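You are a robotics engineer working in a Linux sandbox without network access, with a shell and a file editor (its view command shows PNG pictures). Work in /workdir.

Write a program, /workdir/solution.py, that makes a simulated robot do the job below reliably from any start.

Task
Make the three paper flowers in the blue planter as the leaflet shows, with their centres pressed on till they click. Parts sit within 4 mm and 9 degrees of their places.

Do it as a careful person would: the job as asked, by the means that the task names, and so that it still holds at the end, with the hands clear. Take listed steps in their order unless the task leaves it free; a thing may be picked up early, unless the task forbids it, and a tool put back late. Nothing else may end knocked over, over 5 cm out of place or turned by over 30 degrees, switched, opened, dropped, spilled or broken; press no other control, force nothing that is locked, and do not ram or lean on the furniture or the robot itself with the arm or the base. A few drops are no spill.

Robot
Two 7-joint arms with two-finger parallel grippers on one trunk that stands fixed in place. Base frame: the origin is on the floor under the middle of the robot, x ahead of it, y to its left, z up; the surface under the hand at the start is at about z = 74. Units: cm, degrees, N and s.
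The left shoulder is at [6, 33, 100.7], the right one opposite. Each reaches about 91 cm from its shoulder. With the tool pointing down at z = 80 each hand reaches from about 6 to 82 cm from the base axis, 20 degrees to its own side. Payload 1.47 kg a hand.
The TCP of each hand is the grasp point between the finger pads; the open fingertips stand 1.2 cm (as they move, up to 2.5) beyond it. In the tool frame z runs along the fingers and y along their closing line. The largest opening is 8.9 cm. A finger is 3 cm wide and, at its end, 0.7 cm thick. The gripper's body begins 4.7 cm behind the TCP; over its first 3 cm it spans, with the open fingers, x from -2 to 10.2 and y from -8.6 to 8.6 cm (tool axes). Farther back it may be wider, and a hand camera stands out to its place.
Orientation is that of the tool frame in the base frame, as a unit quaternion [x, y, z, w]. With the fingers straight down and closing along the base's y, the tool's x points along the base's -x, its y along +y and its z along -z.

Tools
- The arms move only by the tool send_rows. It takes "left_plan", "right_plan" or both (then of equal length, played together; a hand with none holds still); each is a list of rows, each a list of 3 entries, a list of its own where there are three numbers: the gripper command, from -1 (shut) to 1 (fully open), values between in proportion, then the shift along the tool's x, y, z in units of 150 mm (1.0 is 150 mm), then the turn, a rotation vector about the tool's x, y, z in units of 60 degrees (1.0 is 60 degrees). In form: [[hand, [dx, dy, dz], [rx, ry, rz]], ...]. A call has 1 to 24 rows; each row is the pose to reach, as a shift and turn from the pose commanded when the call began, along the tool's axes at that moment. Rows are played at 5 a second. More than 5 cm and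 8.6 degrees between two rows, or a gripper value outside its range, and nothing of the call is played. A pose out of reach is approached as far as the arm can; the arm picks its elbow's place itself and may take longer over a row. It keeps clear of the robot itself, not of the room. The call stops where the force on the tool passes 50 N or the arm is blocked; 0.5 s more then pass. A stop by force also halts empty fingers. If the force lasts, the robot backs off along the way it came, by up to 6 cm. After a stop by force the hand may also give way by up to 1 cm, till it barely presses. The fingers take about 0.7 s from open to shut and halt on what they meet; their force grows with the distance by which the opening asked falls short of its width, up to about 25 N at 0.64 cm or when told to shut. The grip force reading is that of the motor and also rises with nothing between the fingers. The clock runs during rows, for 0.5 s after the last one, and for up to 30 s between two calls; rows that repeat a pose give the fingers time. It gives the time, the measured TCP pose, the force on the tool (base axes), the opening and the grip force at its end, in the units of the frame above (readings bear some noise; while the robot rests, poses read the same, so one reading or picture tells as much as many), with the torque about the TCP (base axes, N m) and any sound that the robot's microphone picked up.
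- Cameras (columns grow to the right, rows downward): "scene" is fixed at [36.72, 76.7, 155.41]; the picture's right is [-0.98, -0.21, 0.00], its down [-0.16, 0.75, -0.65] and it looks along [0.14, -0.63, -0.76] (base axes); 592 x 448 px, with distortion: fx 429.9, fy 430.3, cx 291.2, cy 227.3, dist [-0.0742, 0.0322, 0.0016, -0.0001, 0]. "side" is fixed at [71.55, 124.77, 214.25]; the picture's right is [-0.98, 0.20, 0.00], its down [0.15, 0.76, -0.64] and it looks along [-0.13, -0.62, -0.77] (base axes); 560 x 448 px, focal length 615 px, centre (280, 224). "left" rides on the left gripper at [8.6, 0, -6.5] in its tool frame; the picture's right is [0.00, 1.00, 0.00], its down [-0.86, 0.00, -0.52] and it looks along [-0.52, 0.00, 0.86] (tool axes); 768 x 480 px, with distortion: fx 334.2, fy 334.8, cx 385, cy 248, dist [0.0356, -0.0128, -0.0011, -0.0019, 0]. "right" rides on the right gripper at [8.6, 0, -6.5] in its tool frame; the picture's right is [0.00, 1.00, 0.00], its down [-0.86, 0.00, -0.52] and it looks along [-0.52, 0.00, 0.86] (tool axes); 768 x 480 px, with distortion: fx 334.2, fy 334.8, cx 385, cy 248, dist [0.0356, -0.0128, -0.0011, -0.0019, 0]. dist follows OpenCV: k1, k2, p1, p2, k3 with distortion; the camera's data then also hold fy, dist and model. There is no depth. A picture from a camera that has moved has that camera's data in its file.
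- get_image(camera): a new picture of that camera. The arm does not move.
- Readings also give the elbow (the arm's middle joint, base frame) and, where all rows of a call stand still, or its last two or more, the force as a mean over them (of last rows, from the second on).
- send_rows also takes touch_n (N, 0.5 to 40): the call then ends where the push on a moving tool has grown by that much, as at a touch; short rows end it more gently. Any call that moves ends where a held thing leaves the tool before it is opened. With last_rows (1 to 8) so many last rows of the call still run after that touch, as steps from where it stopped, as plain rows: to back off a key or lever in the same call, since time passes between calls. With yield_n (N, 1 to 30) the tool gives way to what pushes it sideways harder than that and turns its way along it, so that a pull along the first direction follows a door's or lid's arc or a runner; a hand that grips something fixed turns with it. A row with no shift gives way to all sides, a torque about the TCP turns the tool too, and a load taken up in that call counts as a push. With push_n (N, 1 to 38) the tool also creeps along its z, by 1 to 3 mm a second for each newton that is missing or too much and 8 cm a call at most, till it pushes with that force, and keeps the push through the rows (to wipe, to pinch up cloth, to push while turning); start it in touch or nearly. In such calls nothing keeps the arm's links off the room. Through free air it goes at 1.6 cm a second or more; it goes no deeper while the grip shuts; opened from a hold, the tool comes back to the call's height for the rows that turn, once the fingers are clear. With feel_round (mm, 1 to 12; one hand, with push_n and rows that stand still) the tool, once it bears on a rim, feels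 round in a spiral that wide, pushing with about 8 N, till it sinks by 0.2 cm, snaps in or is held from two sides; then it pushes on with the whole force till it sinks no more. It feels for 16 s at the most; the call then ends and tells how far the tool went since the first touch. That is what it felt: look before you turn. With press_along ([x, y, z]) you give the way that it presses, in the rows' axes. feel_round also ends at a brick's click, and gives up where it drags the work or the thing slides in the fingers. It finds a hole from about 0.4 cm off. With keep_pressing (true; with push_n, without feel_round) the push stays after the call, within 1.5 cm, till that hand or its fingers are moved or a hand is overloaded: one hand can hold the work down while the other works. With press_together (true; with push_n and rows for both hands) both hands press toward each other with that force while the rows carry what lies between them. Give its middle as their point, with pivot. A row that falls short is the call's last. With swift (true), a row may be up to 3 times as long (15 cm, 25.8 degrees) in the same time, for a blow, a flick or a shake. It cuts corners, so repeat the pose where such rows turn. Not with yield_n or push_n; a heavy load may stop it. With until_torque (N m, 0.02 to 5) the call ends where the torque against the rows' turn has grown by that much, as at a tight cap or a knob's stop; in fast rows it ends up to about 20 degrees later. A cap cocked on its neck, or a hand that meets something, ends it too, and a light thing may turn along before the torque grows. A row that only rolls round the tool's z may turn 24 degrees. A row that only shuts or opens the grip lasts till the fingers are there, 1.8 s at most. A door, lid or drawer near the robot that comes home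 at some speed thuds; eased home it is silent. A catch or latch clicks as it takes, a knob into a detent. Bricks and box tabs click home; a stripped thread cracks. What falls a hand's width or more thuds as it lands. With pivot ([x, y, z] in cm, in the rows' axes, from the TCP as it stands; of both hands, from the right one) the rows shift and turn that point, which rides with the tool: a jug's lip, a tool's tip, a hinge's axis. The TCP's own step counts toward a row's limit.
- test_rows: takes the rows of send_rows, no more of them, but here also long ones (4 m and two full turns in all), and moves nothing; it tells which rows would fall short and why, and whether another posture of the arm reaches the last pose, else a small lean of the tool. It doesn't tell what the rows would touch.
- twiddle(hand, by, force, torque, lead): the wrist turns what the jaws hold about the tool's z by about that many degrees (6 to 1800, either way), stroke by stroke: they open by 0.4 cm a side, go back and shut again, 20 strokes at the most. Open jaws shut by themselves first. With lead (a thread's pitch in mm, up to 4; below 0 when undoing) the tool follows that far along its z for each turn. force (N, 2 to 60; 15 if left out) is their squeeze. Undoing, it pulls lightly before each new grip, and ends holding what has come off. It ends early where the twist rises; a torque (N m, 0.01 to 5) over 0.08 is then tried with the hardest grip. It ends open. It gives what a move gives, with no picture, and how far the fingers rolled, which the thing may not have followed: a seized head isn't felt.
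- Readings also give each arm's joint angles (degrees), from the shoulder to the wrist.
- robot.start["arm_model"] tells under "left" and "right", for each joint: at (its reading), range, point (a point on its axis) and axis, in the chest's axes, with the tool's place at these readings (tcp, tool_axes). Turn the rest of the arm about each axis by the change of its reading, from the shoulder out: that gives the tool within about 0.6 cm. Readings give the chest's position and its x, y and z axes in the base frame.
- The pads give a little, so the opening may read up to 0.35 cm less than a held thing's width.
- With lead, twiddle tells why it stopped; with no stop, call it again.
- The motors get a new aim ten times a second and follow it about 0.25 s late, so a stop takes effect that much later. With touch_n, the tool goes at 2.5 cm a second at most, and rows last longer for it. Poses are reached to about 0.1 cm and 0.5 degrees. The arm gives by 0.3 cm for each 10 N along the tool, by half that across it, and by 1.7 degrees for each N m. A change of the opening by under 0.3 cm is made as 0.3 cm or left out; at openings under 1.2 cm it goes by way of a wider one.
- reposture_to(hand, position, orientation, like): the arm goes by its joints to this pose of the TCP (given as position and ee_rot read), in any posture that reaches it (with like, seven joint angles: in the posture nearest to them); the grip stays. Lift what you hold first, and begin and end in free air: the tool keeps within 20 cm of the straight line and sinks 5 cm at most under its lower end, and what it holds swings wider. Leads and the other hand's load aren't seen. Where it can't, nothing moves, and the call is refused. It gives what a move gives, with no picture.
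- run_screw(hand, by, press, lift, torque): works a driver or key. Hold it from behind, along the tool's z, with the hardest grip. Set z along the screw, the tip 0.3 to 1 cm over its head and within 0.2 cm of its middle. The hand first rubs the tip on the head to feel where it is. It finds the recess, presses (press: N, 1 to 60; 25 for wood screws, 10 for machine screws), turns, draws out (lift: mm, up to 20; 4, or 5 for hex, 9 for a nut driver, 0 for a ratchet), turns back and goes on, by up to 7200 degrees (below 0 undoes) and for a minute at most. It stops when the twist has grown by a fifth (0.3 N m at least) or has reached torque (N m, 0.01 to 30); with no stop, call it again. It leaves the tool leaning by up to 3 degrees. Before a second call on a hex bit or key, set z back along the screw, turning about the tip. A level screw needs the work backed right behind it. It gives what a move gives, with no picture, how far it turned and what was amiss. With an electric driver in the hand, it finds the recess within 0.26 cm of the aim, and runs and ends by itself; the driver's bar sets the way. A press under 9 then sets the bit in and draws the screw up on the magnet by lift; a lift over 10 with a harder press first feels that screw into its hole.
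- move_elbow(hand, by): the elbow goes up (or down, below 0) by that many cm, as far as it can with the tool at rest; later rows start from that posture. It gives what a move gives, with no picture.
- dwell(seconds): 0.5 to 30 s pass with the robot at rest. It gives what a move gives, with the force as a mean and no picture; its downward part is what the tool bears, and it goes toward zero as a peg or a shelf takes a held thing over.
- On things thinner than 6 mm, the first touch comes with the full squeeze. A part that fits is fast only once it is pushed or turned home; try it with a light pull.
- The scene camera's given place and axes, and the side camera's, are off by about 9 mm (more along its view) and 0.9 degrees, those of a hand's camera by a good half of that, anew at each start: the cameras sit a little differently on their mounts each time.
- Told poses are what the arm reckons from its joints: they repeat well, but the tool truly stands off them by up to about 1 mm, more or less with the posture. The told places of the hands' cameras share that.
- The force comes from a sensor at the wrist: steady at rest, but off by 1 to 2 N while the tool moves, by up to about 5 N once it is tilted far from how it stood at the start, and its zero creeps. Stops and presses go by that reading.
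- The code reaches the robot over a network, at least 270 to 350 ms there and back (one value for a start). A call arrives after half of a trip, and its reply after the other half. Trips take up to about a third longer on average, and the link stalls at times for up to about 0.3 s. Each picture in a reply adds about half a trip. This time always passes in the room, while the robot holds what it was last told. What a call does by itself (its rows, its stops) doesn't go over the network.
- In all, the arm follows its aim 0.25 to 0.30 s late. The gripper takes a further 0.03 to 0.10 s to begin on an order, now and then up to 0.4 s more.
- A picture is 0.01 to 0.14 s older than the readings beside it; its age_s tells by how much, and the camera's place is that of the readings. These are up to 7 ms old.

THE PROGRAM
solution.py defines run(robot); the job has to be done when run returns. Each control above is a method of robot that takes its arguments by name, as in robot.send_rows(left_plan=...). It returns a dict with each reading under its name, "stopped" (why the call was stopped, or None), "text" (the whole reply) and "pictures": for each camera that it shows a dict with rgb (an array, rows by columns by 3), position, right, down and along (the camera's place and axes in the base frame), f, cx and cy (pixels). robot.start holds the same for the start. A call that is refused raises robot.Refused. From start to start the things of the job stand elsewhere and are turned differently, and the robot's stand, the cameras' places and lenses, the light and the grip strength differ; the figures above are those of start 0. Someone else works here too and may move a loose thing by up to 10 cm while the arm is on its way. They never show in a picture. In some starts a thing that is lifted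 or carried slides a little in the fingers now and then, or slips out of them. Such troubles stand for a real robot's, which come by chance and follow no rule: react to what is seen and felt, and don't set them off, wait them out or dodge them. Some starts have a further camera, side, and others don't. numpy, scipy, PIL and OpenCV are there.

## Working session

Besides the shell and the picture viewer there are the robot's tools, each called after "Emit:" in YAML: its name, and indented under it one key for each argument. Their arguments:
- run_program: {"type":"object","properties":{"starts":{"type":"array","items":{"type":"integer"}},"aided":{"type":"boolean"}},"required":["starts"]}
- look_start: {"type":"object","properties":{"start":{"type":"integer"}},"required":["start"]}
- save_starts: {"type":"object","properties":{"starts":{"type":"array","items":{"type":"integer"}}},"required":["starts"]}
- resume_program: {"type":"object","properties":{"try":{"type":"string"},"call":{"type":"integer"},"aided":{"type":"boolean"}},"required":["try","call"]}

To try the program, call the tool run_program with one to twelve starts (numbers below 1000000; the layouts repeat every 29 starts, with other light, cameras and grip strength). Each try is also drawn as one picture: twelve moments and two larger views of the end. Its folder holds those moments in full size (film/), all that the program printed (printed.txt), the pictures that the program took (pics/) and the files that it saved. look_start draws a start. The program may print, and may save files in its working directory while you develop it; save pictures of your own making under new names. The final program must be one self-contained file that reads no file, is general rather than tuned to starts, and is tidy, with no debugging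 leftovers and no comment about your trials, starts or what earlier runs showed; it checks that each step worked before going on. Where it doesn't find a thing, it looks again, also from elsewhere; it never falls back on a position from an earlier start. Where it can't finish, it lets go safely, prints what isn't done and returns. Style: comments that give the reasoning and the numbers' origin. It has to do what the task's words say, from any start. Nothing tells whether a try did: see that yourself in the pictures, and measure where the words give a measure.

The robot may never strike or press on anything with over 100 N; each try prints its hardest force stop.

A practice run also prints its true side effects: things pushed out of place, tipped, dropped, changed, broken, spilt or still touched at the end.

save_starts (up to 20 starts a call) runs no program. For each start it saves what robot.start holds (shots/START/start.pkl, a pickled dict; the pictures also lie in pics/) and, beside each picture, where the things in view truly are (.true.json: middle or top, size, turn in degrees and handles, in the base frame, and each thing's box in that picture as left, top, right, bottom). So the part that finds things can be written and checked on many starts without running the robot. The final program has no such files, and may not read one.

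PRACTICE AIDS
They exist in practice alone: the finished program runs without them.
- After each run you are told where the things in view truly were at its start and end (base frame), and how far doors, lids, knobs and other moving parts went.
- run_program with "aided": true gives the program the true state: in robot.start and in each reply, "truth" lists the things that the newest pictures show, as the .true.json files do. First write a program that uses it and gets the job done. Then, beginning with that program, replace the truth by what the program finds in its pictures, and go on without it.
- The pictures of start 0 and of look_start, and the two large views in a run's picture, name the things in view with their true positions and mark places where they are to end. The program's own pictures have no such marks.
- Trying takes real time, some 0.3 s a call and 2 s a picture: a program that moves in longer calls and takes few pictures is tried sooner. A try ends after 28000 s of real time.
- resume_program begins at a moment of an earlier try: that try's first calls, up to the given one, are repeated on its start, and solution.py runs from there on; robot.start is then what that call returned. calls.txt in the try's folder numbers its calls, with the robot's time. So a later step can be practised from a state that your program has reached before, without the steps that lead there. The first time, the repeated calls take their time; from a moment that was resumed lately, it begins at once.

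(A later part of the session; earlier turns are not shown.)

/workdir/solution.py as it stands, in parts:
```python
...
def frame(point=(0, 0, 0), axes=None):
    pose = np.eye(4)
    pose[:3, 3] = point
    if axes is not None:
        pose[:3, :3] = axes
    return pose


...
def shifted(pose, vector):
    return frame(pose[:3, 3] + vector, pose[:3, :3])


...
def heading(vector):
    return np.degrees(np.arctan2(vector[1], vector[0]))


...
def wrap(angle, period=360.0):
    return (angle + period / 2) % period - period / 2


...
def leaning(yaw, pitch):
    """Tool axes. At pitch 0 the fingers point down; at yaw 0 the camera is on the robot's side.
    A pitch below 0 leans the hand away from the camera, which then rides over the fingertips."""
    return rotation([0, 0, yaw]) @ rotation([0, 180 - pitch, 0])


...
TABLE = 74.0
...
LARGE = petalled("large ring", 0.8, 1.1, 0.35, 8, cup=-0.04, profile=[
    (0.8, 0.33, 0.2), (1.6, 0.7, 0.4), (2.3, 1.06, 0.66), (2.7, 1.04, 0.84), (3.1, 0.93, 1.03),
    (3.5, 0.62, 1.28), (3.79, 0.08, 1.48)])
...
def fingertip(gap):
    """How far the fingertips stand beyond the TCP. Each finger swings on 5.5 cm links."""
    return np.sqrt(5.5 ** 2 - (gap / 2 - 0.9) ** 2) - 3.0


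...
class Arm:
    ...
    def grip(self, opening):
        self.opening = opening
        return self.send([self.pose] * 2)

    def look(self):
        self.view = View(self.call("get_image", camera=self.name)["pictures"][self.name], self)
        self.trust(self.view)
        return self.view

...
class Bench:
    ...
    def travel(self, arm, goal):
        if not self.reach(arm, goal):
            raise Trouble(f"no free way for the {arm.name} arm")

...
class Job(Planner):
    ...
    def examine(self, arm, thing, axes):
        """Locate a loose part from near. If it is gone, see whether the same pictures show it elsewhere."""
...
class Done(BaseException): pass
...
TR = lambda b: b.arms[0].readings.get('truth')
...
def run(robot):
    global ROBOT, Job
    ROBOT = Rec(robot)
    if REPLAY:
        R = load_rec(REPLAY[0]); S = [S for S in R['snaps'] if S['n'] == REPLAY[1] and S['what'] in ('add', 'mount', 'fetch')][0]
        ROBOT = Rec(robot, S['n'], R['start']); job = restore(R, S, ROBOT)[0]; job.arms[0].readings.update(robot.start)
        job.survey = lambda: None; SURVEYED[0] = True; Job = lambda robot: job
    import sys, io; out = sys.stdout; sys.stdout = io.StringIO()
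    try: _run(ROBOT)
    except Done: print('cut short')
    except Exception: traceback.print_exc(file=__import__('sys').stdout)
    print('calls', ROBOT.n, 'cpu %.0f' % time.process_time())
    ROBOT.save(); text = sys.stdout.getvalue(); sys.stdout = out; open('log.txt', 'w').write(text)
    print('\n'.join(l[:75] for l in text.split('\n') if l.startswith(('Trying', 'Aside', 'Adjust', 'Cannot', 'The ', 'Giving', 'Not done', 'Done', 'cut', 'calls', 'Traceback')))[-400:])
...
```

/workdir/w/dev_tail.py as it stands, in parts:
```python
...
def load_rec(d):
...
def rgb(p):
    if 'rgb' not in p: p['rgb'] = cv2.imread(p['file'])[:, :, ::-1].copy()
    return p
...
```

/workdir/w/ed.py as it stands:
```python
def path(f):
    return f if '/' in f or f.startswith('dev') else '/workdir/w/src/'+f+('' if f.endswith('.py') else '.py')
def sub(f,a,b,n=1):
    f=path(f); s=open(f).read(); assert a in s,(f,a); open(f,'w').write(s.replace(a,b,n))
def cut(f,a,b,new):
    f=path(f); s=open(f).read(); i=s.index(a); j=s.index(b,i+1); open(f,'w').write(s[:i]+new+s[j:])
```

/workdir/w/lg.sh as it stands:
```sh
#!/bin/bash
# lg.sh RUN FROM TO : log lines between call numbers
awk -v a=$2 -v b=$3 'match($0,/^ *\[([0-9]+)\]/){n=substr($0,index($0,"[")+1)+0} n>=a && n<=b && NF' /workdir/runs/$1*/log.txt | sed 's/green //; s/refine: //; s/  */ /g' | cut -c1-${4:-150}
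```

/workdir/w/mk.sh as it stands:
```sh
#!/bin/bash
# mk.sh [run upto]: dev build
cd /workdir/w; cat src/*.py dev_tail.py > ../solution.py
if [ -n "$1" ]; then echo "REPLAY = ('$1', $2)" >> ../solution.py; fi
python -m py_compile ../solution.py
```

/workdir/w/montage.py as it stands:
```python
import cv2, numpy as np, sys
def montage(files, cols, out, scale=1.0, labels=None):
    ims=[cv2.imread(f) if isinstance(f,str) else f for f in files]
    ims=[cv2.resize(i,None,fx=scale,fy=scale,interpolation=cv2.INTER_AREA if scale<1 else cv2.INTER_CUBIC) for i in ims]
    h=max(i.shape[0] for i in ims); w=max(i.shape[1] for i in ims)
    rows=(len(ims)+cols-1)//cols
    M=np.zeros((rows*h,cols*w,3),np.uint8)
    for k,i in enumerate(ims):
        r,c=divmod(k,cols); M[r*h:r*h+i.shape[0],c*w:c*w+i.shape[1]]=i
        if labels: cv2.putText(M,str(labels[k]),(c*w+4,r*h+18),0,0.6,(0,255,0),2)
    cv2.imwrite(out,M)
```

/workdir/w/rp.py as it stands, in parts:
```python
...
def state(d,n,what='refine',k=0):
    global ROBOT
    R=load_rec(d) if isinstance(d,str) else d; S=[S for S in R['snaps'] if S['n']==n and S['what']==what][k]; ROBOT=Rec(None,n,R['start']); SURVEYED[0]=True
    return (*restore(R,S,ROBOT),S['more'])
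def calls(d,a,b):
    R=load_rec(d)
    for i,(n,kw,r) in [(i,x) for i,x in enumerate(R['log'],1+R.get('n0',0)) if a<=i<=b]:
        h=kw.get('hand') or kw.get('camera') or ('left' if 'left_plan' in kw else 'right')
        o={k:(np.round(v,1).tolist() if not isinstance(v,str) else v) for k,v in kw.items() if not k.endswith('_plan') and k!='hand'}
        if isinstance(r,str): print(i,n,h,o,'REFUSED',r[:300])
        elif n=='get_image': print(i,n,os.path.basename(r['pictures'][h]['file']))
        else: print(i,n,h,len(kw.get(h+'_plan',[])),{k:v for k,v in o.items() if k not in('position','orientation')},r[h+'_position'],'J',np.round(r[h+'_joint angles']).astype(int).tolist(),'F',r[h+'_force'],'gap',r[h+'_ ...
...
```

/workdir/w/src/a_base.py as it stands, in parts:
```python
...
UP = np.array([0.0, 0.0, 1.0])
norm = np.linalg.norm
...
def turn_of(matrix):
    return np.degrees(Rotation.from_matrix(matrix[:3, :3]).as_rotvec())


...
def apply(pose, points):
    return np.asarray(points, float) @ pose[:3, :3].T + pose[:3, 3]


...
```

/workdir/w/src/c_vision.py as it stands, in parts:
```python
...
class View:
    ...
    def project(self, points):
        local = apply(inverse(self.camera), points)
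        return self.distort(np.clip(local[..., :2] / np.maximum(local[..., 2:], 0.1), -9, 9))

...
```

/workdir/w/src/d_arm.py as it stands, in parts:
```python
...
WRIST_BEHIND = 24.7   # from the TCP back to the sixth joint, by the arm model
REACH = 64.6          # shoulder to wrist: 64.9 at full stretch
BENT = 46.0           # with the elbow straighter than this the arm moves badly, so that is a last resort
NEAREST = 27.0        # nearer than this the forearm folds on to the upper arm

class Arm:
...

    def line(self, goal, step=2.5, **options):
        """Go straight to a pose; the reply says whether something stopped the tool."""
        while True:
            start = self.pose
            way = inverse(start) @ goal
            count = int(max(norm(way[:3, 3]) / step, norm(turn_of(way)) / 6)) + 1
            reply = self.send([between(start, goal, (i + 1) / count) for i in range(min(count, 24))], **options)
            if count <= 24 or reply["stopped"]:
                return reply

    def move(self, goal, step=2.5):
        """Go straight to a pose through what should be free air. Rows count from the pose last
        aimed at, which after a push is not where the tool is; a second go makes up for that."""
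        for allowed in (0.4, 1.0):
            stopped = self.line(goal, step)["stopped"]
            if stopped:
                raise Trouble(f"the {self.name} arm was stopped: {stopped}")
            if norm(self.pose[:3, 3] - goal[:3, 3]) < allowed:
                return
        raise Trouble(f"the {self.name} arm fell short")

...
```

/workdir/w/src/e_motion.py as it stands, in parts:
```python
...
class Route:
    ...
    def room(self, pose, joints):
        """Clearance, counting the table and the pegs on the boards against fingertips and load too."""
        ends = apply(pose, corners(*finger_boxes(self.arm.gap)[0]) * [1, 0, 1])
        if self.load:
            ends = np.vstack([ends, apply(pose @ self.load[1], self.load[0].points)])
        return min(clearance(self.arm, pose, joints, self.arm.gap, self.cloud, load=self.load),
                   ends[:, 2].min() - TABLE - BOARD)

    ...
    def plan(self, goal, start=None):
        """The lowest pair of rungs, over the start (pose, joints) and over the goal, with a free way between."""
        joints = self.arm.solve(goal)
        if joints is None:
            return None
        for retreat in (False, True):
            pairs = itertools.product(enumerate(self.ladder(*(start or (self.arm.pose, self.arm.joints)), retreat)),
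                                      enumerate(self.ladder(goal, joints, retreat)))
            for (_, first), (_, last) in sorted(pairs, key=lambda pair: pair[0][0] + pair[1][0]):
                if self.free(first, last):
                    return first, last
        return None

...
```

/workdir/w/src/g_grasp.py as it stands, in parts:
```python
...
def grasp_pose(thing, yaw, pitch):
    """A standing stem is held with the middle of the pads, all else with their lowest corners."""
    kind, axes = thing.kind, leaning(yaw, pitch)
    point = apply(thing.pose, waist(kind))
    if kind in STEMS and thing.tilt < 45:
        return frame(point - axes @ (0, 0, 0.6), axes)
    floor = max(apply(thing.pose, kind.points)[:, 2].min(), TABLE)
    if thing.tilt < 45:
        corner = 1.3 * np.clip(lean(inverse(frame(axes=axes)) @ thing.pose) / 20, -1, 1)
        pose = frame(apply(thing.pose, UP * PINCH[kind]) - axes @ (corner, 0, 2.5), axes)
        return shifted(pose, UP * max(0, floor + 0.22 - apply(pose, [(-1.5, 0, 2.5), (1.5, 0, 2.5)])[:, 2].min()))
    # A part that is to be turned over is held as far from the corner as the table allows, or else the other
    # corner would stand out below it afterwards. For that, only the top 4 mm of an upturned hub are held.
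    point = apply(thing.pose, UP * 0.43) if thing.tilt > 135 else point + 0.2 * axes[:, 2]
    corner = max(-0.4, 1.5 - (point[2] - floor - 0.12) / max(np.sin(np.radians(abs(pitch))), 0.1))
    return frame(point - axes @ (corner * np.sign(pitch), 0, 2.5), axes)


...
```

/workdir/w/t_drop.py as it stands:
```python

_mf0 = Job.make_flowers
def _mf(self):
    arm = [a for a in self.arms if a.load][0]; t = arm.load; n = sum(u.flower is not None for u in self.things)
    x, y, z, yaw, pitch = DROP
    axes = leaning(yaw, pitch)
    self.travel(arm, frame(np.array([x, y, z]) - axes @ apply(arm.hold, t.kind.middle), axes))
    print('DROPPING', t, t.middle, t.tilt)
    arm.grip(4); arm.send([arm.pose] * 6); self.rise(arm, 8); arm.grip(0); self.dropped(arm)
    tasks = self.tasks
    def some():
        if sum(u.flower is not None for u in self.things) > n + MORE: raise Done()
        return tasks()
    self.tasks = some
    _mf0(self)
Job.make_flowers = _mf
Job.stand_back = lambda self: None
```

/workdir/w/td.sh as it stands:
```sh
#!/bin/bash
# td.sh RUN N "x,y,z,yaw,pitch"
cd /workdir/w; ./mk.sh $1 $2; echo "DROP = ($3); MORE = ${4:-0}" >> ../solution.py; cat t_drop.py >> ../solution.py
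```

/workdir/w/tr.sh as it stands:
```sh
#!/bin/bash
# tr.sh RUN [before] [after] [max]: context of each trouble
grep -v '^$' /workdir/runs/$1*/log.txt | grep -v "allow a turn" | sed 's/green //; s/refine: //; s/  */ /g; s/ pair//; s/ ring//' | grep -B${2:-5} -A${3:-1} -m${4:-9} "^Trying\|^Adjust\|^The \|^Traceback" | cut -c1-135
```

```bash
cd /workdir/w; sed -i 's/^REACH = 64.6  /REACH = 64.7  /' src/d_arm.py; ./tr.sh 036_start33 9 6; echo; ./tr.sh 036_start54 9 6; python score.py 036
```

```text
[580] slide: gone 0.52/0.60 F [ 0.9 -0.7 1.3]
[586] 2v yellow centre [54.37 11.74 88.23] y77 t0 mf 0.00 | err [-0.03 0.04 0.03] yaw 0 tilt 0
[586] inspect: yellow centre errors [0.03 0.07 0. ] clock 1106.4 cpu 128
[586] choose: yellow centre [ 61. -10.] cost 41.5 right (135, 32) False
[595] 2v yellow centre [61.19 -9.84 75.71] y0 t180 mf 0.00 | err [-0.1 0.05 0.11] yaw 0 tilt 180
[595] 2v yellow centre [61.19 -9.86 75.72] y2 t180 mf 0.00 | err [-0.11 0.04 0.12] yaw 0 tilt 180
[595] make_out: True yellow centre [61.19 -9.86 75.72] y2 t180 mf 0.00 | err [-0.11 0.04 0.12] yaw 0 tilt 180
[595] choose: yellow centre [ 61. -10.] cost 41.6 right (135, 32) False
[599] 1v yellow centre [61.34 -9.94 75.73] y2 t180 mf 0.02 | err [ 0.04 -0.04 0.13] yaw 0 tilt 180
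Trying again: the fingers did not get hold of the yellow centre.
[605] choose: yellow centre [67. 14.] cost 9.7 left (105, -38) False
[613] 2v yellow centre [66.82 14.05 73.96] y3 t0 mf 0.00 | err [-0.18 0.05 -0.04] yaw 0 tilt 0
[613] 2v yellow centre [66.82 14.04 73.96] y0 t0 mf 0.00 | err [-0.18 0.04 -0.04] yaw 0 tilt 0
[613] make_out: True yellow centre [66.82 14.04 73.96] y0 t0 mf 0.00 | err [-0.18 0.04 -0.04] yaw 0 tilt 0
[613] choose: yellow centre [67. 14.] cost 2.4 left (105, -25) True
[615] 1v yellow centre [66.74 14.08 73.97] y0 t0 mf 0.01 | err [-0.26 0.07 -0.03] yaw 0 tilt 0
--
[631] check_hold: waist [-0.91 0.02 2.17] lean -24.8 roll -0.0 gap 2.03
[633] 1v yellow centre [54.92 -5.89 89.6 ] y-6 t0 mf 0.00 | err [-0.17 0.01 0. ] yaw 0 tilt 0
[633] check_hold: waist [-0.93 0.04 2.16] lean -24.8 roll -0.0 gap 2.03
[636] slide: gone 0.63/0.60 F [-0.3 0.3 -0.3]
[642] 2v yellow centre [54.95 -5.84 88.17] y-5 t0 mf 0.00 | err [-0.15 0.06 -0.03] yaw 0 tilt 0
[642] inspect: yellow centre errors [-0.03 0.02 0. ] clock 1205.5 cpu 139
[642] choose: yellow centre [ 61. -10.] cost 41.7 right (105, 32) False
[652] 2v FAILED yellow centre [61.34 -9.94 75.73] y2 t180 mf 1.00 | err [-0.56 -2.84 -0.07] yaw 0 tilt 85
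[652] make_out: False yellow centre [61.34 -9.94 75.73] y2 t180 mf 1.00 | err [-0.56 -2.84 -0.07] yaw 0 tilt 85
Trying again: the yellow centre is no longer where it was.
[658] 2v FAILED yellow centre [54.69 2.98 92.2 ] y-88 t0 mf 1.00 | err [ 0.29 -8.72 4. ] yaw 0 tilt 0
[658] fell_home: False
[670] 2v yellow centre [61.89 -6.19 75.1 ] y1 t90 mf 0.01 | err [0.01 0.11 0.1 ] yaw 0 tilt 85
[670] make_out: True yellow centre [61.89 -6.19 75.1 ] y1 t90 mf 0.01 | err [0.01 0.11 0.1 ] yaw 0 tilt 85
[670] choose: yellow centre [62. -7.] cost 15.9 right (285, -58) False
[676] 2v yellow centre [61.96 -6.18 75.02] y-3 t90 mf 0.02 | err [0.02 0.12 0.02] yaw 0 tilt 85

[544] 2v white small [ 52.92 -10.12 87. ] y46 t0 mf 0.01 | err [-0.07 -0.02 0.15] yaw -0 tilt 0
[544] inspect: white small errors [0.15 0.06 0.77] clock 1061.9 cpu 144
[544] choose: orange small [ 48. -26.] cost 1.2 left (105, -25) True
[549] 2v purple large [50.6 -1.71 89.69] y-30 t0 mf 0.01 | err [-0.1 -0.11 0.04] yaw 0 tilt 0
[549] inspect: purple large errors [-0.01 0.14 0.34] clock 1071.2 cpu 146
[549] find_way_in: entry [50.6 -1.74 92.8 ] less hole [-0.01 -0.17] axis [-0. -0.01 1. ]
[555] 2v orange small [ 47.8 -26.5 74.77] y45 t1 mf 0.04 | err [-0.1 -0.11 0.02] yaw -0 tilt 0
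[555] choose: orange small [ 48. -27.] cost 1.2 left (105, -25) True
[557] 1v FAILED orange small [ 47.8 -26.5 74.77] y45 t1 mf 0.91 | err [-8.6 2.89 0.02] yaw -1 tilt 0
Trying again: the orange small is no longer where it was.
[557] choose: orange small [ 48. -27.] cost 1.9 right (225, -25) True
[563] 2v purple large [50.63 -1.61 89.73] y-30 t0 mf 0.01 | err [-0.07 -0.01 0.08] yaw 0 tilt 0
[563] inspect: purple large errors [0.03 0.04 0.44] clock 1095.3 cpu 149
[563] find_way_in: entry [50.63 -1.61 92.8 ] less hole [ 0.02 -0.04] axis [ 0. -0. 1.]
[570] 2v FAILED orange small [ 47.8 -26.5 74.77] y45 t1 mf 0.86 | err [-8.6 2.89 0.02] yaw -1 tilt 0
[570] make_out: False orange small [ 47.8 -26.5 74.77] y45 t1 mf 0.86 | err [-8.6 2.89 0.02] yaw -1 tilt 0
[570] 2v orange small [ 56.33 -29.46 74.84] y47 t0 mf 0.01 | err [-0.07 -0.07 0.09] yaw 1 tilt 0
[570] make_out: True orange small [ 56.33 -29.46 74.84] y47 t0 mf 0.01 | err [-0.07 -0.07 0.09] yaw 1 tilt 0
Trying again: the orange small is no longer where it was.
[570] choose: orange small [ 56. -29.] cost 1.5 left (120, -25) True
[575] 2v purple large [50.58 -1.7 89.68] y-30 t0 mf 0.01 | err [-0.12 -0.1 0.03] yaw 0 tilt 0
[575] inspect: purple large errors [-0.02 0.13 0.36] clock 1115.6 cpu 152
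[575] find_way_in: entry [50.58 -1.72 92.8 ] less hole [-0.03 -0.15] axis [-0. -0.01 1. ]
[581] 2v orange small [ 56.28 -29.57 74.75] y46 t1 mf 0.03 | err [-0.12 -0.18 -0. ] yaw 0 tilt 0
[581] choose: orange small [ 56. -30.] cost 1.5 left (120, -25) True
036_start29 DONE  leaf 0.13/1 large 0.10/3 small 0.02/1 flower 0.08 | calls 766 F 2 retry 0 slip 0 leant 0 adj 0 pecks 16 lay 2
036_start33 DONE  leaf 0.15/1 large 0.15/0 small 0.15/1 flower 0.11 | calls 831 F 3 retry 2 slip 0 leant 0 adj 0 pecks 15 lay 3
036_start39 fail  leaf 43.79/88 large 30.91/14 small 24.37/27 flower 21.61 | calls 501 F 25 retry 5 slip 0 leant 0 adj 0 pecks 49 lay 4
036_start40 DONE  leaf 0.19/2 large 0.19/1 small 0.19/1 flower 0.09 | calls 721 F 3 retry 0 slip 0 leant 0 adj 0 pecks 15 lay 1
036_start42 fail  leaf 35.49/49 large 28.60/15 small 25.99/24 flower 11.59 | calls 283 F 3 retry 7 slip 0 leant 0 adj 0 pecks 7 lay 0
036_start45 DONE  leaf 0.11/1 large 0.05/1 small 0.10/1 flower 0.05 | calls 757 F 3 retry 0 slip 0 leant 0 adj 0 pecks 17 lay 2
036_start53 DONE  leaf 0.07/1 large 0.10/3 small 0.07/5 flower 0.07 | calls 716 F 3 retry 0 slip 0 leant 0 adj 0 pecks 15 lay 1
036_start54 DONE  leaf 0.10/1 large 0.10/2 small 0.10/2 flower 0.08 | calls 791 F 3 retry 2 slip 0 leant 0 adj 0 pecks 16 lay 3
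```

```bash
cd /workdir/w; cat > t1.py <<'E'
exec(open('/workdir/w/rp.py').read())
calls('036_start33',598,606)
R=load_rec('036_start33')
for i in range(598,607):
    T=R['log'][i-1][2].get('truth') or []
    print(i,[(u['centre'],u['tilt']) for u in T if u['name']=='flower centre' and u['centre'][1]<0 and u['centre'][2]<80])
job,t,v,m=state(R,599)
p=grasp_pose(t,135,32); print(p[:3,3], apply(p,[(-1.5,0,2.5),(1.5,0,2.5)]))
E
python t1.py; ./lg.sh 036_start33 670 740 130
```

```text
598 send_rows right 5 {} [62.42, -11.04, 80.81] J [10, 52, 2, 68, 25, 80, 48] F [1.1, -0.5, 0.4] gap 3.2  
599 get_image 657_right.png
600 send_rows right 1 {} [62.51, -11.18, 80.42] J [10, 52, 2, 69, 25, 79, 47] F [0.5, -0.6, 0.4] gap 3.2  
601 send_rows right 5 {'touch_n': 3.0} [62.4, -11.1, 78.54] J [10, 54, 2, 68, 25, 78, 47] F [0.5, -0.9, 0.5] gap 3.2  
602 send_rows right 13 {'touch_n': 2.0} [62.53, -11.14, 77.25] J [10, 55, 2, 68, 25, 77, 46] F [0.8, -1.0, 0.6] gap 3.2  
603 send_rows right 2 {} [62.53, -11.14, 77.25] J [10, 55, 2, 68, 25, 77, 46] F [0.6, -1.0, 0.1] gap 0.0  
604 send_rows right 2 {} [62.52, -11.14, 77.24] J [10, 55, 2, 68, 25, 77, 46] F [0.5, -1.0, 0.2] gap 3.2  
605 send_rows right 4 {} [62.53, -11.14, 80.93] J [10, 52, 2, 68, 25, 80, 48] F [0.6, -0.9, 0.2] gap 3.2  
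606 send_rows left 2 {} [32.11, 35.03, 102.03] J [-5, -44, 0, 145, 0, 79, -4] F [0.0, 0.4, -0.1] gap 3.17  
598 [([61.3, -9.9, 74.8], 180)]
599 [([61.3, -9.9, 74.8], 180)]
600 [([61.3, -9.9, 74.8], 180)]
601 [([61.3, -9.9, 74.8], 180)]
602 [([61.3, -9.9, 74.8], 180)]
603 [([62.0, -7.1, 75.0], 87)]
604 [([61.9, -7.1, 75.0], 85)]
605 [([61.9, -7.1, 75.0], 85)]
606 [([61.9, -7.1, 75.0], 85)]
[ 62.36 -11.03  77.21] [[ 60.53  -9.19  75.88]
 [ 62.33 -10.99  74.29]]
[670] 2v yellow centre [61.89 -6.19 75.1 ] y1 t90 mf 0.01 | err [0.01 0.11 0.1 ] yaw 0 tilt 85
[670] make_out: True yellow centre [61.89 -6.19 75.1 ] y1 t90 mf 0.01 | err [0.01 0.11 0.1 ] yaw 0 tilt 85
[670] choose: yellow centre [62. -7.] cost 15.9 right (285, -58) False
[676] 2v yellow centre [61.96 -6.18 75.02] y-3 t90 mf 0.02 | err [0.02 0.12 0.02] yaw 0 tilt 85
[676] 2v yellow centre [61.97 -6.18 75.03] y-3 t90 mf 0.02 | err [0.02 0.12 0.03] yaw 0 tilt 85
[676] make_out: True yellow centre [61.97 -6.18 75.03] y-3 t90 mf 0.02 | err [0.02 0.12 0.03] yaw 0 tilt 85
[676] choose: yellow centre [62. -7.] cost 16.7 right (285, -58) False
[678] 1v yellow centre [61.92 -6.18 75.03] y-3 t90 mf 0.00 | err [-0.02 0.12 0.03] yaw 0 tilt 85
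[682] take: gap 2.0 above plan 0.04 F [ 0.5 -0.9 1.7]
[684] 1v yellow centre [61.6 -6.11 78. ] y15 t90 mf 0.02 | err [-0.09 0.12 0. ] yaw 0 tilt 86
[684] check_hold: waist [-0.5 -0.02 2.36] lean 31.7 roll -0.0 gap 2.0
[695] 2v yellow centre [35.12 -0.3 74.13] y-28 t0 mf 0.00 | err [-0.08 0. 0.13] yaw 0 tilt 0
[695] 2v yellow centre [35.12 -0.29 74.13] y-28 t0 mf 0.00 | err [-0.08 0.01 0.13] yaw 0 tilt 0
[695] make_out: True yellow centre [35.12 -0.29 74.13] y-28 t0 mf 0.00 | err [-0.08 0.01 0.13] yaw 0 tilt 0
[695] lay_down: done
[695] choose: yellow centre [35. -0.] cost 1.8 right (195, -25) True
[699] 2v orange small ring [54.74 2.92 90.95] y32 t0 mf 0.02 | err [-0.06 0.02 0.1 ] yaw 0 tilt 0
[699] inspect: orange small ring errors [0.1 0.08 0.67] clock 1312.5 cpu 147
[699] find_way_in: entry [54.74 2.91 92.8 ] less hole [ 0.05 -0.07] axis [ 0. -0. 1.]
[705] 2v yellow centre [35.1 -0.27 74.11] y-20 t0 mf 0.00 | err [-0.1 0.03 0.11] yaw 0 tilt 0
[705] 2v yellow centre [35.1 -0.27 74.11] y-0 t0 mf 0.00 | err [-0.1 0.03 0.11] yaw 0 tilt 0
[705] make_out: True yellow centre [35.1 -0.27 74.11] y-0 t0 mf 0.00 | err [-0.1 0.03 0.11] yaw 0 tilt 0
[705] choose: yellow centre [35. -0.] cost 1.9 left (165, -25) True
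[712] 2v yellow centre [35.16 -0.3 74. ] y-2 t0 mf 0.00 | err [-0.04 0. 0. ] yaw 0 tilt 0
[712] 2v yellow centre [35.16 -0.3 74. ] y-5 t0 mf 0.00 | err [-0.04 -0. 0. ] yaw 0 tilt 0
[712] make_out: True yellow centre [35.16 -0.3 74. ] y-5 t0 mf 0.00 | err [-0.04 -0. 0. ] yaw 0 tilt 0
[712] choose: yellow centre [35. -0.] cost 2.0 left (165, -25) True
[714] 1v yellow centre [35.16 -0.29 74. ] y-5 t0 mf 0.00 | err [-0.04 0.01 0. ] yaw 0 tilt 0
[718] take: gap 2.08 above plan 0.05 F [-1.2 0.4 -0.2]
[720] 1v yellow centre [35.21 -0.35 76.99] y-6 t0 mf 0.00 | err [ 0.01 0.05 -0.01] yaw 0 tilt 0
[720] check_hold: waist [-1.09 0.07 2.15] lean -24.8 roll -0.0 gap 2.08
[724] 2v orange small ring [54.69 2.92 90.92] y32 t0 mf 0.02 | err [-0.11 0.02 0.07] yaw 0 tilt 0
[724] inspect: orange small ring errors [0.07 0.07 0.66] clock 1357.5 cpu 151
[724] find_way_in: entry [54.69 2.91 92.8 ] less hole [ 0. -0.07] axis [ 0. -0. 1.]
[726] 1v yellow centre [54.6 2.86 95.33] y-29 t0 mf 0.00 | err [-0. -0.04 0.03] yaw 0 tilt 0
[726] check_hold: waist [-1.08 0.03 2.16] lean -24.8 roll 0.0 gap 2.08
[728] 1v yellow centre [54.77 2.96 93.61] y-29 t0 mf 0.06 | err [-0.03 -0.05 0.01] yaw 0 tilt 0
[728] check_hold: waist [-1.06 0.01 2.15] lean -24.8 roll -0.0 gap 2.08
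[731] slide: gone 0.54/0.60 F [-1. 0.3 0. ]
[737] 2v yellow centre [54.6 2.94 92.26] y-28 t0 mf 0.00 | err [-0.1 0.04 0.06] yaw 0 tilt 0
[737] inspect: yellow centre errors [0.06 0.1 0. ] clock 1376.6 cpu 151
```

```bash
cd /workdir/w; cat > t2.py <<'E'
from ed import *
sub('g_grasp','''For that, only the top 4 mm of an upturned hub are held.
    point = apply(thing.pose, UP * 0.43)''','''For that, only the top 6 mm of an upturned hub are held.
    point = apply(thing.pose, UP * 0.58)''')
E
python t2.py; ./td.sh 032_start17 305 "40,-12,84,90,90"
```

```text
(no output)
```

Emit:
resume_program:
  try: "032_start17"
  call: 305
  aided: true

```text
start 17: the program ran to its end; ended at 582 s after 4 calls; force stops 1, the hardest at 104 N; side effects: flowers large0 is still touched; picture: runs/038_start17/film.png
truly, at the start (base frame, cm): flower planter middle [50.3, 3.1, 76.3], turned -94.0 degrees; short stem middle [49.9, 23.5, 81.6], turned 90.0 degrees; leaf pair middle [55.6, -32.0, 75.5], turned 176.0 degrees; large petal ring middle [37.3, 25.6, 74.7], turned 13.0 degrees; small petal ring middle [54.6, -22.7, 75.4], turned -103.0 degrees; tall stem middle [71.1, 23.5, 83.6], turned 90.0 degrees; leaf pair middle [67.1, -49.6, 74.7], turned -10.0 degrees; large petal ring middle [71.1, 34.5, 75.5], turned 90.0 degrees; small petal ring middle [39.9, -28.1, 74.6], turned 28.0 degrees; short stem middle [60.5, 23.5, 81.6], turned 90.0 degrees; leaf pair middle [78.7, -32.1, 74.7], turned -114.0 degrees; large petal ring middle [61.3, 30.7, 75.5], turned -174.0 degrees; small petal ring middle [67.9, -21.5, 75.4], turned -152.0 degrees; flower centre middle [61.7, 0.8, 74.8], turned -80.0 degrees; flower centre middle [61.9, -5.6,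 74.8], turned -156.0 degrees; flower centre middle [66.8, 12.1, 74.8], turned -156.0 degrees
truly, at the end (base frame, cm): flower planter middle [50.3, 3.1, 76.3], turned -94.0 degrees; short stem middle [49.7, -5.7, 82.0], turned 54.0 degrees; leaf pair middle [49.6, -5.7, 81.2], turned -62.0 degrees; large petal ring middle [40.1, -11.4, 84.9], turned 164.0 degrees; small petal ring middle [54.6, -22.7, 75.4], turned -103.0 degrees; tall stem middle [50.3, 3.1, 84.0], turned 36.0 degrees; leaf pair middle [50.8, 11.8, 81.2], turned 123.0 degrees; large petal ring middle [71.1, 34.5, 75.5], turned 90.0 degrees; small petal ring middle [39.9, -28.1, 74.6], turned 28.0 degrees; short stem middle [50.9, 11.8, 82.0], turned 77.0 degrees; leaf pair middle [50.3, 3.1, 81.2], turned -60.0 degrees; large petal ring middle [61.3, 30.7, 75.5], turned -174.0 degrees; small petal ring middle [67.9, -21.5, 75.4], turned -152.0 degrees; flower centre middle [61.7, 0.8, 74.8], turned -80.0 degrees; flower centre middle [61.9, -5.6, 74.8], turned -156.0 degrees; flower centre middle [66.8, 12.1, 74.8], turned -156.0 degrees
Giving up: the right arm was stopped: stopped in row 1 (right hand): the fo
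Not done: the first end flower lacks its pink large ring; the first end flo
calls 309 cpu 1
```

```bash
cd /workdir/w; ./lg.sh 038_start17 0 999 150 | head -60
```

```text
 [309] STOP send_rows stopped in row 1 (right hand): the force on the tool passed its limit at 104 N (the readings are from after the stop); the comma
Giving up: the right arm was stopped: stopped in row 1 (right hand): the force on the tool passed its limit at 104 N (the readings are from after the 
Not done: the first end flower lacks its pink large ring; the first end flower lacks its white small ring; the first end flower lacks its yellow centr
calls 309 cpu 1
```

```bash
cd /workdir/w; cat > t2.py <<'E'
from ed import *
sub('e_motion','''        if joints is None:
            return None
        for retreat''','''        if joints is None or self.room(goal, joints) < -0.3:
            return None
        for retreat''')
sub('d_arm','''NEAREST = 27.0 ''','''PACE = 1.3            # cm a row: a stop comes 0.3 s late, and a blow at this pace stays well under 100 N
NEAREST = 27.0 ''')
sub('d_arm','def line(self, goal, step=2.5','def line(self, goal, step=PACE')
sub('d_arm','def move(self, goal, step=2.5','def move(self, goal, step=PACE')
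sub('d_arm','norm(turn_of(way)) / 6)','norm(turn_of(way)) / 4)')
E
python t2.py; ./td.sh 032_start17 305 "40,-12,88,90,90"
```

```text
(no output)
```

Emit:
resume_program:
  try: "032_start17"
  call: 305
  aided: true

```text
start 17: the program ran to its end; ended at 775 s after 91 calls; force stops 0; side effects: none; picture: runs/039_start17/film.png
truly, at the start (base frame, cm): flower planter middle [50.3, 3.1, 76.3], turned -94.0 degrees; short stem middle [49.9, 23.5, 81.6], turned 90.0 degrees; leaf pair middle [55.6, -32.0, 75.5], turned 176.0 degrees; large petal ring middle [37.3, 25.6, 74.7], turned 13.0 degrees; small petal ring middle [54.6, -22.7, 75.4], turned -103.0 degrees; tall stem middle [71.1, 23.5, 83.6], turned 90.0 degrees; leaf pair middle [67.1, -49.6, 74.7], turned -10.0 degrees; large petal ring middle [71.1, 34.5, 75.5], turned 90.0 degrees; small petal ring middle [39.9, -28.1, 74.6], turned 28.0 degrees; short stem middle [60.5, 23.5, 81.6], turned 90.0 degrees; leaf pair middle [78.7, -32.1, 74.7], turned -114.0 degrees; large petal ring middle [61.3, 30.7, 75.5], turned -174.0 degrees; small petal ring middle [67.9, -21.5, 75.4], turned -152.0 degrees; flower centre middle [61.7, 0.8, 74.8], turned -80.0 degrees; flower centre middle [61.9, -5.6, 74.8], turned -156.0 degrees; flower centre middle [66.8, 12.1, 74.8], turned -156.0 degrees
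truly, at the end (base frame, cm): flower planter middle [50.3, 3.1, 76.3], turned -94.0 degrees; short stem middle [49.6, -5.7, 82.0], turned 54.0 degrees; leaf pair middle [49.6, -5.7, 81.2], turned -62.0 degrees; large petal ring middle [40.1, -1.8, 74.7], turned 149.0 degrees; small petal ring middle [54.6, -22.7, 75.4], turned -103.0 degrees; tall stem middle [50.3, 3.1, 84.0], turned 36.0 degrees; leaf pair middle [50.8, 11.8, 81.2], turned 123.0 degrees; large petal ring middle [71.1, 34.5, 75.5], turned 90.0 degrees; small petal ring middle [39.9, -28.1, 74.6], turned 28.0 degrees; short stem middle [50.9, 11.8, 82.0], turned 77.0 degrees; leaf pair middle [50.3, 3.1, 81.2], turned -60.0 degrees; large petal ring middle [49.7, -5.7, 86.4], turned 176.0 degrees; small petal ring middle [67.9, -21.5, 75.4], turned -152.0 degrees; flower centre middle [61.7, 0.8, 74.8], turned -80.0 degrees; flower centre middle [61.9, -5.6, 74.8], turned -156.0 degrees; flower centre middle [66.8, 12.1, 74.8], turned -156.0 degrees
The pink large ring slipped from the fingers.
Trying again: the fingers did not get hold of the pink large ring.
Trying again: the fingers did not get hold of the pink large ring.
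cut short
calls 396 cpu 39
```

```bash
cd /workdir/w; ./lg.sh 039_start17 0 999 150 | head -60
```

```text
DROPPING pink large ring [ 39.94 -11.97 87.99] 115.12143604635625
 [310] send_rows ["right joints allow a turn about the tool's z of: [160.0, -190.0]", 'heard: thud']
The pink large ring slipped from the fingers.
[318] 2v FAILED pink large ring [49.6 -5.81 85.7 ] y86 t0 mf 0.71 | err [ 9.5 -4.01 11.75] yaw -18 tilt 180
[318] 2v FAILED pink large ring [49.6 -5.81 85.7 ] y101 t0 mf 0.93 | err [ 9.5 -4.01 11.75] yaw -3 tilt 180
[318] 2v FAILED pink large ring [49.6 -5.81 85.7 ] y116 t0 mf 0.89 | err [ 9.5 -4.01 11.75] yaw 12 tilt 180
[318] fell_home: False
[331] 2v pink large ring [40.06 -1.65 75.55] y14 t180 mf 0.01 | err [-0.05 0.15 0.1 ] yaw -0 tilt 180
[331] make_out: True pink large ring [40.06 -1.65 75.55] y14 t180 mf 0.01 | err [-0.05 0.15 0.1 ] yaw -0 tilt 180
[331] choose: pink large ring [40. -2.] cost 41.7 left (75, 32) False
[336] 2v pink large ring [40.05 -1.7 75.49] y14 t180 mf 0.00 | err [-0.05 0.1 0.04] yaw -0 tilt 180
[336] choose: pink large ring [40. -2.] cost 41.6 left (75, 32) False
[339] 1v pink large ring [40.04 -1.72 75.45] y14 t179 mf 0.03 | err [-0.05 0.09 -0. ] yaw -0 tilt 180
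Trying again: the fingers did not get hold of the pink large ring.
[343] choose: pink large ring [40. -2.] cost 41.6 right (285, 32) False
[350] 2v pink large ring [40.12 -1.86 75.46] y14 t180 mf 0.00
[350] choose: pink large ring [40. -2.] cost 41.7 right (285, 32) False
[353] 1v pink large ring [40.12 -1.83 75.46] y13 t180 mf 0.12
Trying again: the fingers did not get hold of the pink large ring.
[357] choose: pink large ring [61. 31.] cost 3.3 left (135, -25) True
[364] 2v short stem [49.42 -5.84 75.31] y-34 t2 mf 0.00 | err [-0.13 -0.02 0.11] yaw 0 tilt 0
[364] find_way_in: entry [49.71 -5.6 88.8 ] less hole [0.12 0.21] axis [0.02 0.02 1. ]
[372] 2v pink large ring [61.24 30.71 74.8 ] y6 t0 mf 0.00 | err [-0.05 0.01 0.05] yaw -0 tilt 0
[372] choose: pink large ring [61. 31.] cost 3.3 left (135, -25) True
[374] 1v pink large ring [61.23 30.71 74.81] y6 t1 mf 0.02 | err [-0.06 0.01 0.06] yaw -0 tilt 0
[378] take: gap 1.6 above plan 0.03 F [-0.5 0.3 0.2]
[380] 1v pink large ring [61.16 30.71 77.81] y6 t1 mf 0.06 | err [-0.03 -0.09 0.06] yaw -0 tilt 0
[380] 1v pink large ring [61.13 30.74 77.79] y6 t1 mf 0.07 | err [-0.06 -0.07 0.04] yaw -0 tilt 0
[380] check_hold: waist [-1.16 0.06 2.27] lean -25.1 roll -0.1 gap 1.6
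[384] 1v pink large ring [49.76 -5.51 91.24] y-4 t1 mf 0.02 | err [-0.03 -0. 0.09] yaw 0 tilt 2
[384] check_hold: waist [-1.14 0.09 2.25] lean -25.4 roll -0.1 gap 1.6
[386] 1v pink large ring [49.67 -5.67 89.59] y-4 t2 mf 0.02 | err [-0.02 0.04 0.04] yaw 1 tilt 2
[386] check_hold: waist [-1.16 0.09 2.25] lean -25.2 roll -0.0 gap 1.6
[390] slide: gone 3.07/3.10 F [-0.3 0.8 1.3]
[396] 2v pink large ring [49.67 -5.63 85.67] y-4 t0 mf 0.01 | err [-0.03 0.07 0.02] yaw -0 tilt 0
[396] inspect: pink large ring errors [-0.03 0.2 0.04] clock 773.9 cpu 39
cut short
calls 396 cpu 39
```

```bash
cd /workdir/w; cat > t1.py <<'E'
exec(open('/workdir/w/rp.py').read())
calls('039_start17',339,343)
R=load_rec('039_start17')
job,t,v,m=state(R,339)
p=grasp_pose(t,75,32); print(p[:3,3], apply(p,[(-1.5,0,2.5),(1.5,0,2.5)]))
ims=[]
for n in (336,339):
    r=R['log'][n-1-R['n0']][2]['pictures']['left']; im=rgb(r)['rgb']
    job,t,v,m=state(R,n); c=v[-1].project(t.middle).astype(int); print(c)
    ims.append(cv2.resize(np.pad(im,((120,120),(120,120),(0,0)))[c[1]:c[1]+240,c[0]:c[0]+240],None,fx=2.5,fy=2.5,interpolation=cv2.INTER_CUBIC))
cv2.imwrite('a.png',np.hstack(ims)[:,:,::-1])
E
python t1.py
```

```text
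339 get_image 388_left.png
340 send_rows left 1 {} [39.69, -2.95, 80.17] J [57, 33, 0, 100, -25, 71, -34] F [-0.4, 0.4, -0.3] gap 2.16  
341 send_rows left 5 {'touch_n': 3.0} [39.6, -2.91, 78.29] J [57, 35, 0, 101, -25, 69, -34] F [-0.5, 0.3, -0.2] gap 2.16  
342 send_rows left 13 {'touch_n': 2.0} [39.59, -2.95, 78.1] J [57, 35, 0, 101, -25, 69, -33] F [-0.5, -0.1, -0.4] gap 2.16 stopped in row 5 ( 
343 send_rows left 3 {} [39.61, -2.94, 80.63] J [56, 32, 1, 101, -25, 71, -35] F [-0.1, 0.4, -0.6] gap 2.16  
[39.71 -2.98 77.03] [[40.38 -0.47 75.71]
 [39.72 -2.93 74.12]]
[327 394]
[406 259]
```

View /workdir/w/a.png

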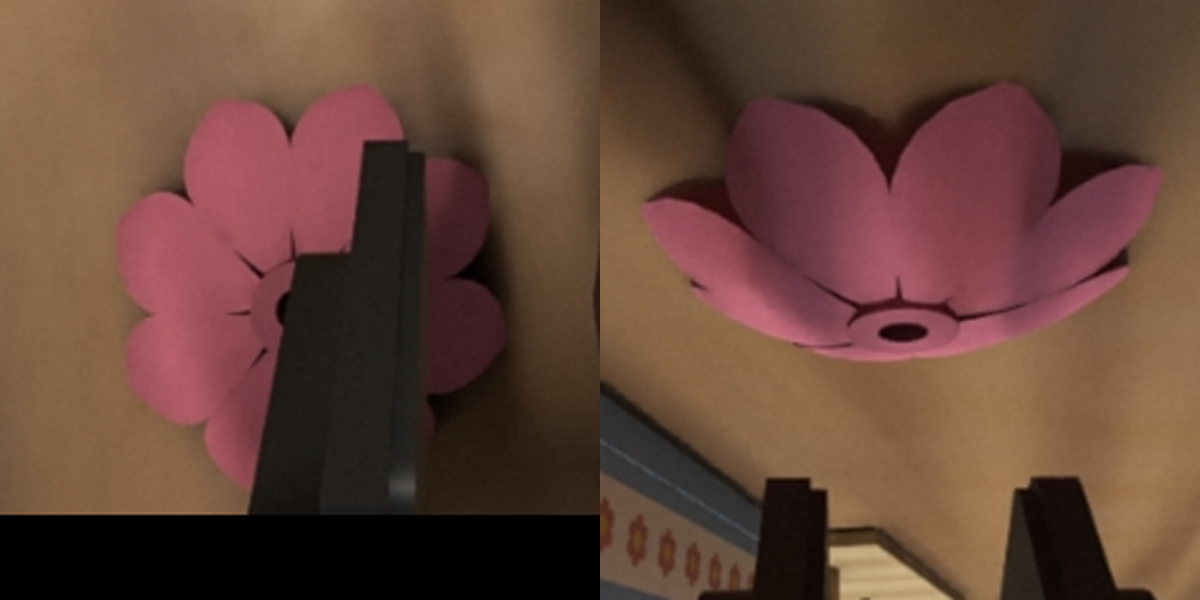

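```bash
cd /workdir/w; cat > t_x.py <<'E'

def _mf(self):
    t = [u for u in self.things if u.kind is LARGE and u.tilt > 135][0]; arm = self.arms[1]
    show = lambda: [(u['centre'], u['tilt']) for u in TR(self) or [] if u['name'] == 'large petal ring' and u['centre'][1] < 15]
    for pitch in (32, 18, 0):
        arm.grip(8.4)
        self.examine(arm, t, leaning(75, 0))
        yaw = 75 + wrap(heading(t.pose[:, 0]) - 75, 45); axes = leaning(yaw, pitch)
        point = t.middle * [1, 1, 0] + UP * TABLE
        corner = 1.1 if pitch else 0
        pose = frame(point - axes @ (-corner, 0, fingertip(8.4)), axes)
        pose = shifted(pose, UP * (TABLE - apply(pose, [(-1.5, 0, fingertip(8.4)), (1.5, 0, fingertip(8.4))])[:, 2].min()))
        self.travel(arm, shifted(pose, 5 * UP)); arm.look(); arm.move(shifted(pose, 0.8 * UP))
        r = arm.line(shifted(pose, -0.4 * UP), 0.05, touch_n=1.5); print('touch', r['stopped'] is not None, (arm.pose - pose)[:3, 3], arm.force)
        arm.move(shifted(arm.pose, -axes[:, 2] * (fingertip(7.5) - fingertip(8.4)) + 0.03 * UP))
        arm.look(); r = arm.grip(7.3); print('gap', arm.gap, r['left_grasp_force'], arm.force, show())
        arm.move(shifted(arm.pose, 5 * UP), 0.4); arm.look(); print('lifted', pitch, arm.gap, show())
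        arm.move(shifted(arm.pose, -4.9 * UP), 0.4); arm.grip(8.6); arm.move(shifted(arm.pose, 6 * UP)); arm.look(); print('after', show())
    raise Done()
Job.make_flowers = _mf
Job.stand_back = lambda self: None
E
./mk.sh 039_start17 331; sed -i "s/S\['what'\] in ('add', 'mount', 'fetch')/S['what'] in ('add', 'mount', 'fetch')/" ../solution.py; cat t_x.py >> ../solution.py
```

```text
(no output)
```

Emit:
resume_program:
  try: "039_start17"
  call: 331
  aided: true

```text
start 17: the program ran to its end; ended at 740 s after 62 calls; force stops 0; side effects: none; picture: runs/040_start17/film.png
truly, at the start (base frame, cm): flower planter middle [50.3, 3.1, 76.3], turned -94.0 degrees; short stem middle [49.9, 23.5, 81.6], turned 90.0 degrees; leaf pair middle [55.6, -32.0, 75.5], turned 176.0 degrees; large petal ring middle [37.3, 25.6, 74.7], turned 13.0 degrees; small petal ring middle [54.6, -22.7, 75.4], turned -103.0 degrees; tall stem middle [71.1, 23.5, 83.6], turned 90.0 degrees; leaf pair middle [67.1, -49.6, 74.7], turned -10.0 degrees; large petal ring middle [71.1, 34.5, 75.5], turned 90.0 degrees; small petal ring middle [39.9, -28.1, 74.6], turned 28.0 degrees; short stem middle [60.5, 23.5, 81.6], turned 90.0 degrees; leaf pair middle [78.7, -32.1, 74.7], turned -114.0 degrees; large petal ring middle [61.3, 30.7, 75.5], turned -174.0 degrees; small petal ring middle [67.9, -21.5, 75.4], turned -152.0 degrees; flower centre middle [61.7, 0.8, 74.8], turned -80.0 degrees; flower centre middle [61.9, -5.6, 74.8], turned -156.0 degrees; flower centre middle [66.8, 12.1, 74.8], turned -156.0 degrees
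truly, at the end (base frame, cm): 
cut short
calls 393 cpu 3
```

```bash
cd /workdir/w; cat ../runs/040_start17/log.txt | cut -c1-170
```

```text
[339] refine: 2v pink large ring   [40.03 -1.7  75.51] y14 t180 mf 0.00 | err [-0.07  0.1   0.06] yaw -0 tilt 180
touch True [-0.03 -0.07 -0.11] [-0.3  0.7  0. ]
gap 7.33 0.1 [-0.3  0.  -0.2] [([40.1, -1.8, 74.7], 180)]
lifted 32 7.33 [([40.1, -1.8, 74.7], 180)]
after [([40.1, -1.8, 74.7], 180)]
[359] refine: 2v pink large ring   [40.05 -1.72 75.48] y14 t180 mf 0.00 | err [-0.05  0.08  0.03] yaw -0 tilt 180
touch True [ 0.02 -0.01 -0.13] [-0.3  0.4 -0.1]
gap 7.36 0.7 [-1.2 -1.   2. ] [([40.1, -1.8, 74.7], 180)]
lifted 18 7.33 [([40.1, -1.8, 74.7], 180)]
after [([40.1, -1.8, 74.7], 180)]
[379] refine: 2v pink large ring   [40.03 -1.69 75.52] y14 t180 mf 0.00 | err [-0.07  0.11  0.07] yaw -0 tilt 180
touch True [-0.02  0.01 -0.17] [-0.3  0.7  0.2]
gap 7.33 3.0 [-1.6  1.6  2.8] [([40.0, -1.7, 74.8], 180)]
lifted 0 7.28 [([40.0, -1.7, 79.6], 180)]
after []
cut short
calls 393 cpu 3
```

```bash
cd /workdir/w; grep -n "opening_for\|resting_pitch" src/*.py dev_tail.py | cut -c1-170
```

```text
src/g_grasp.py:22:def opening_for(kind):
src/g_grasp.py:68:def resting_pitch(kind, hold):
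src/g_grasp.py:130:            cost = self.strain(arm, poses, opening_for(kind), cloud, mate, (kind, hold))
src/g_grasp.py:156:                    cost += self.strain(arm, [pose, over], opening_for(kind), cloud, mate, least=least)
src/g_grasp.py:187:            options = [(detour + resting_pitch(thing.kind, hold)[1] / 3, None)] * (not thing.sunk)
src/g_grasp.py:234:        pitch = resting_pitch(thing.kind, hold)[0]
src/g_grasp.py:242:                cost = self.strain(arm, [pose, shifted(pose, 6 * UP)], opening_for(thing.kind), cloud, load=(thing.kind, hold))
src/h_job.py:47:        arm.grip(opening_for(thing.kind))
src/h_job.py:70:            arm.grip(opening_for(kind))
src/h_job.py:90:                grasp.arm.grip(opening_for(thing.kind))
src/h_job.py:265:            if self.strain(arm, poses, opening_for(kind), cloud[arm], self.mates(thing)) < np.inf:
src/h_job.py:269:        arm.grip(opening_for(kind))
```

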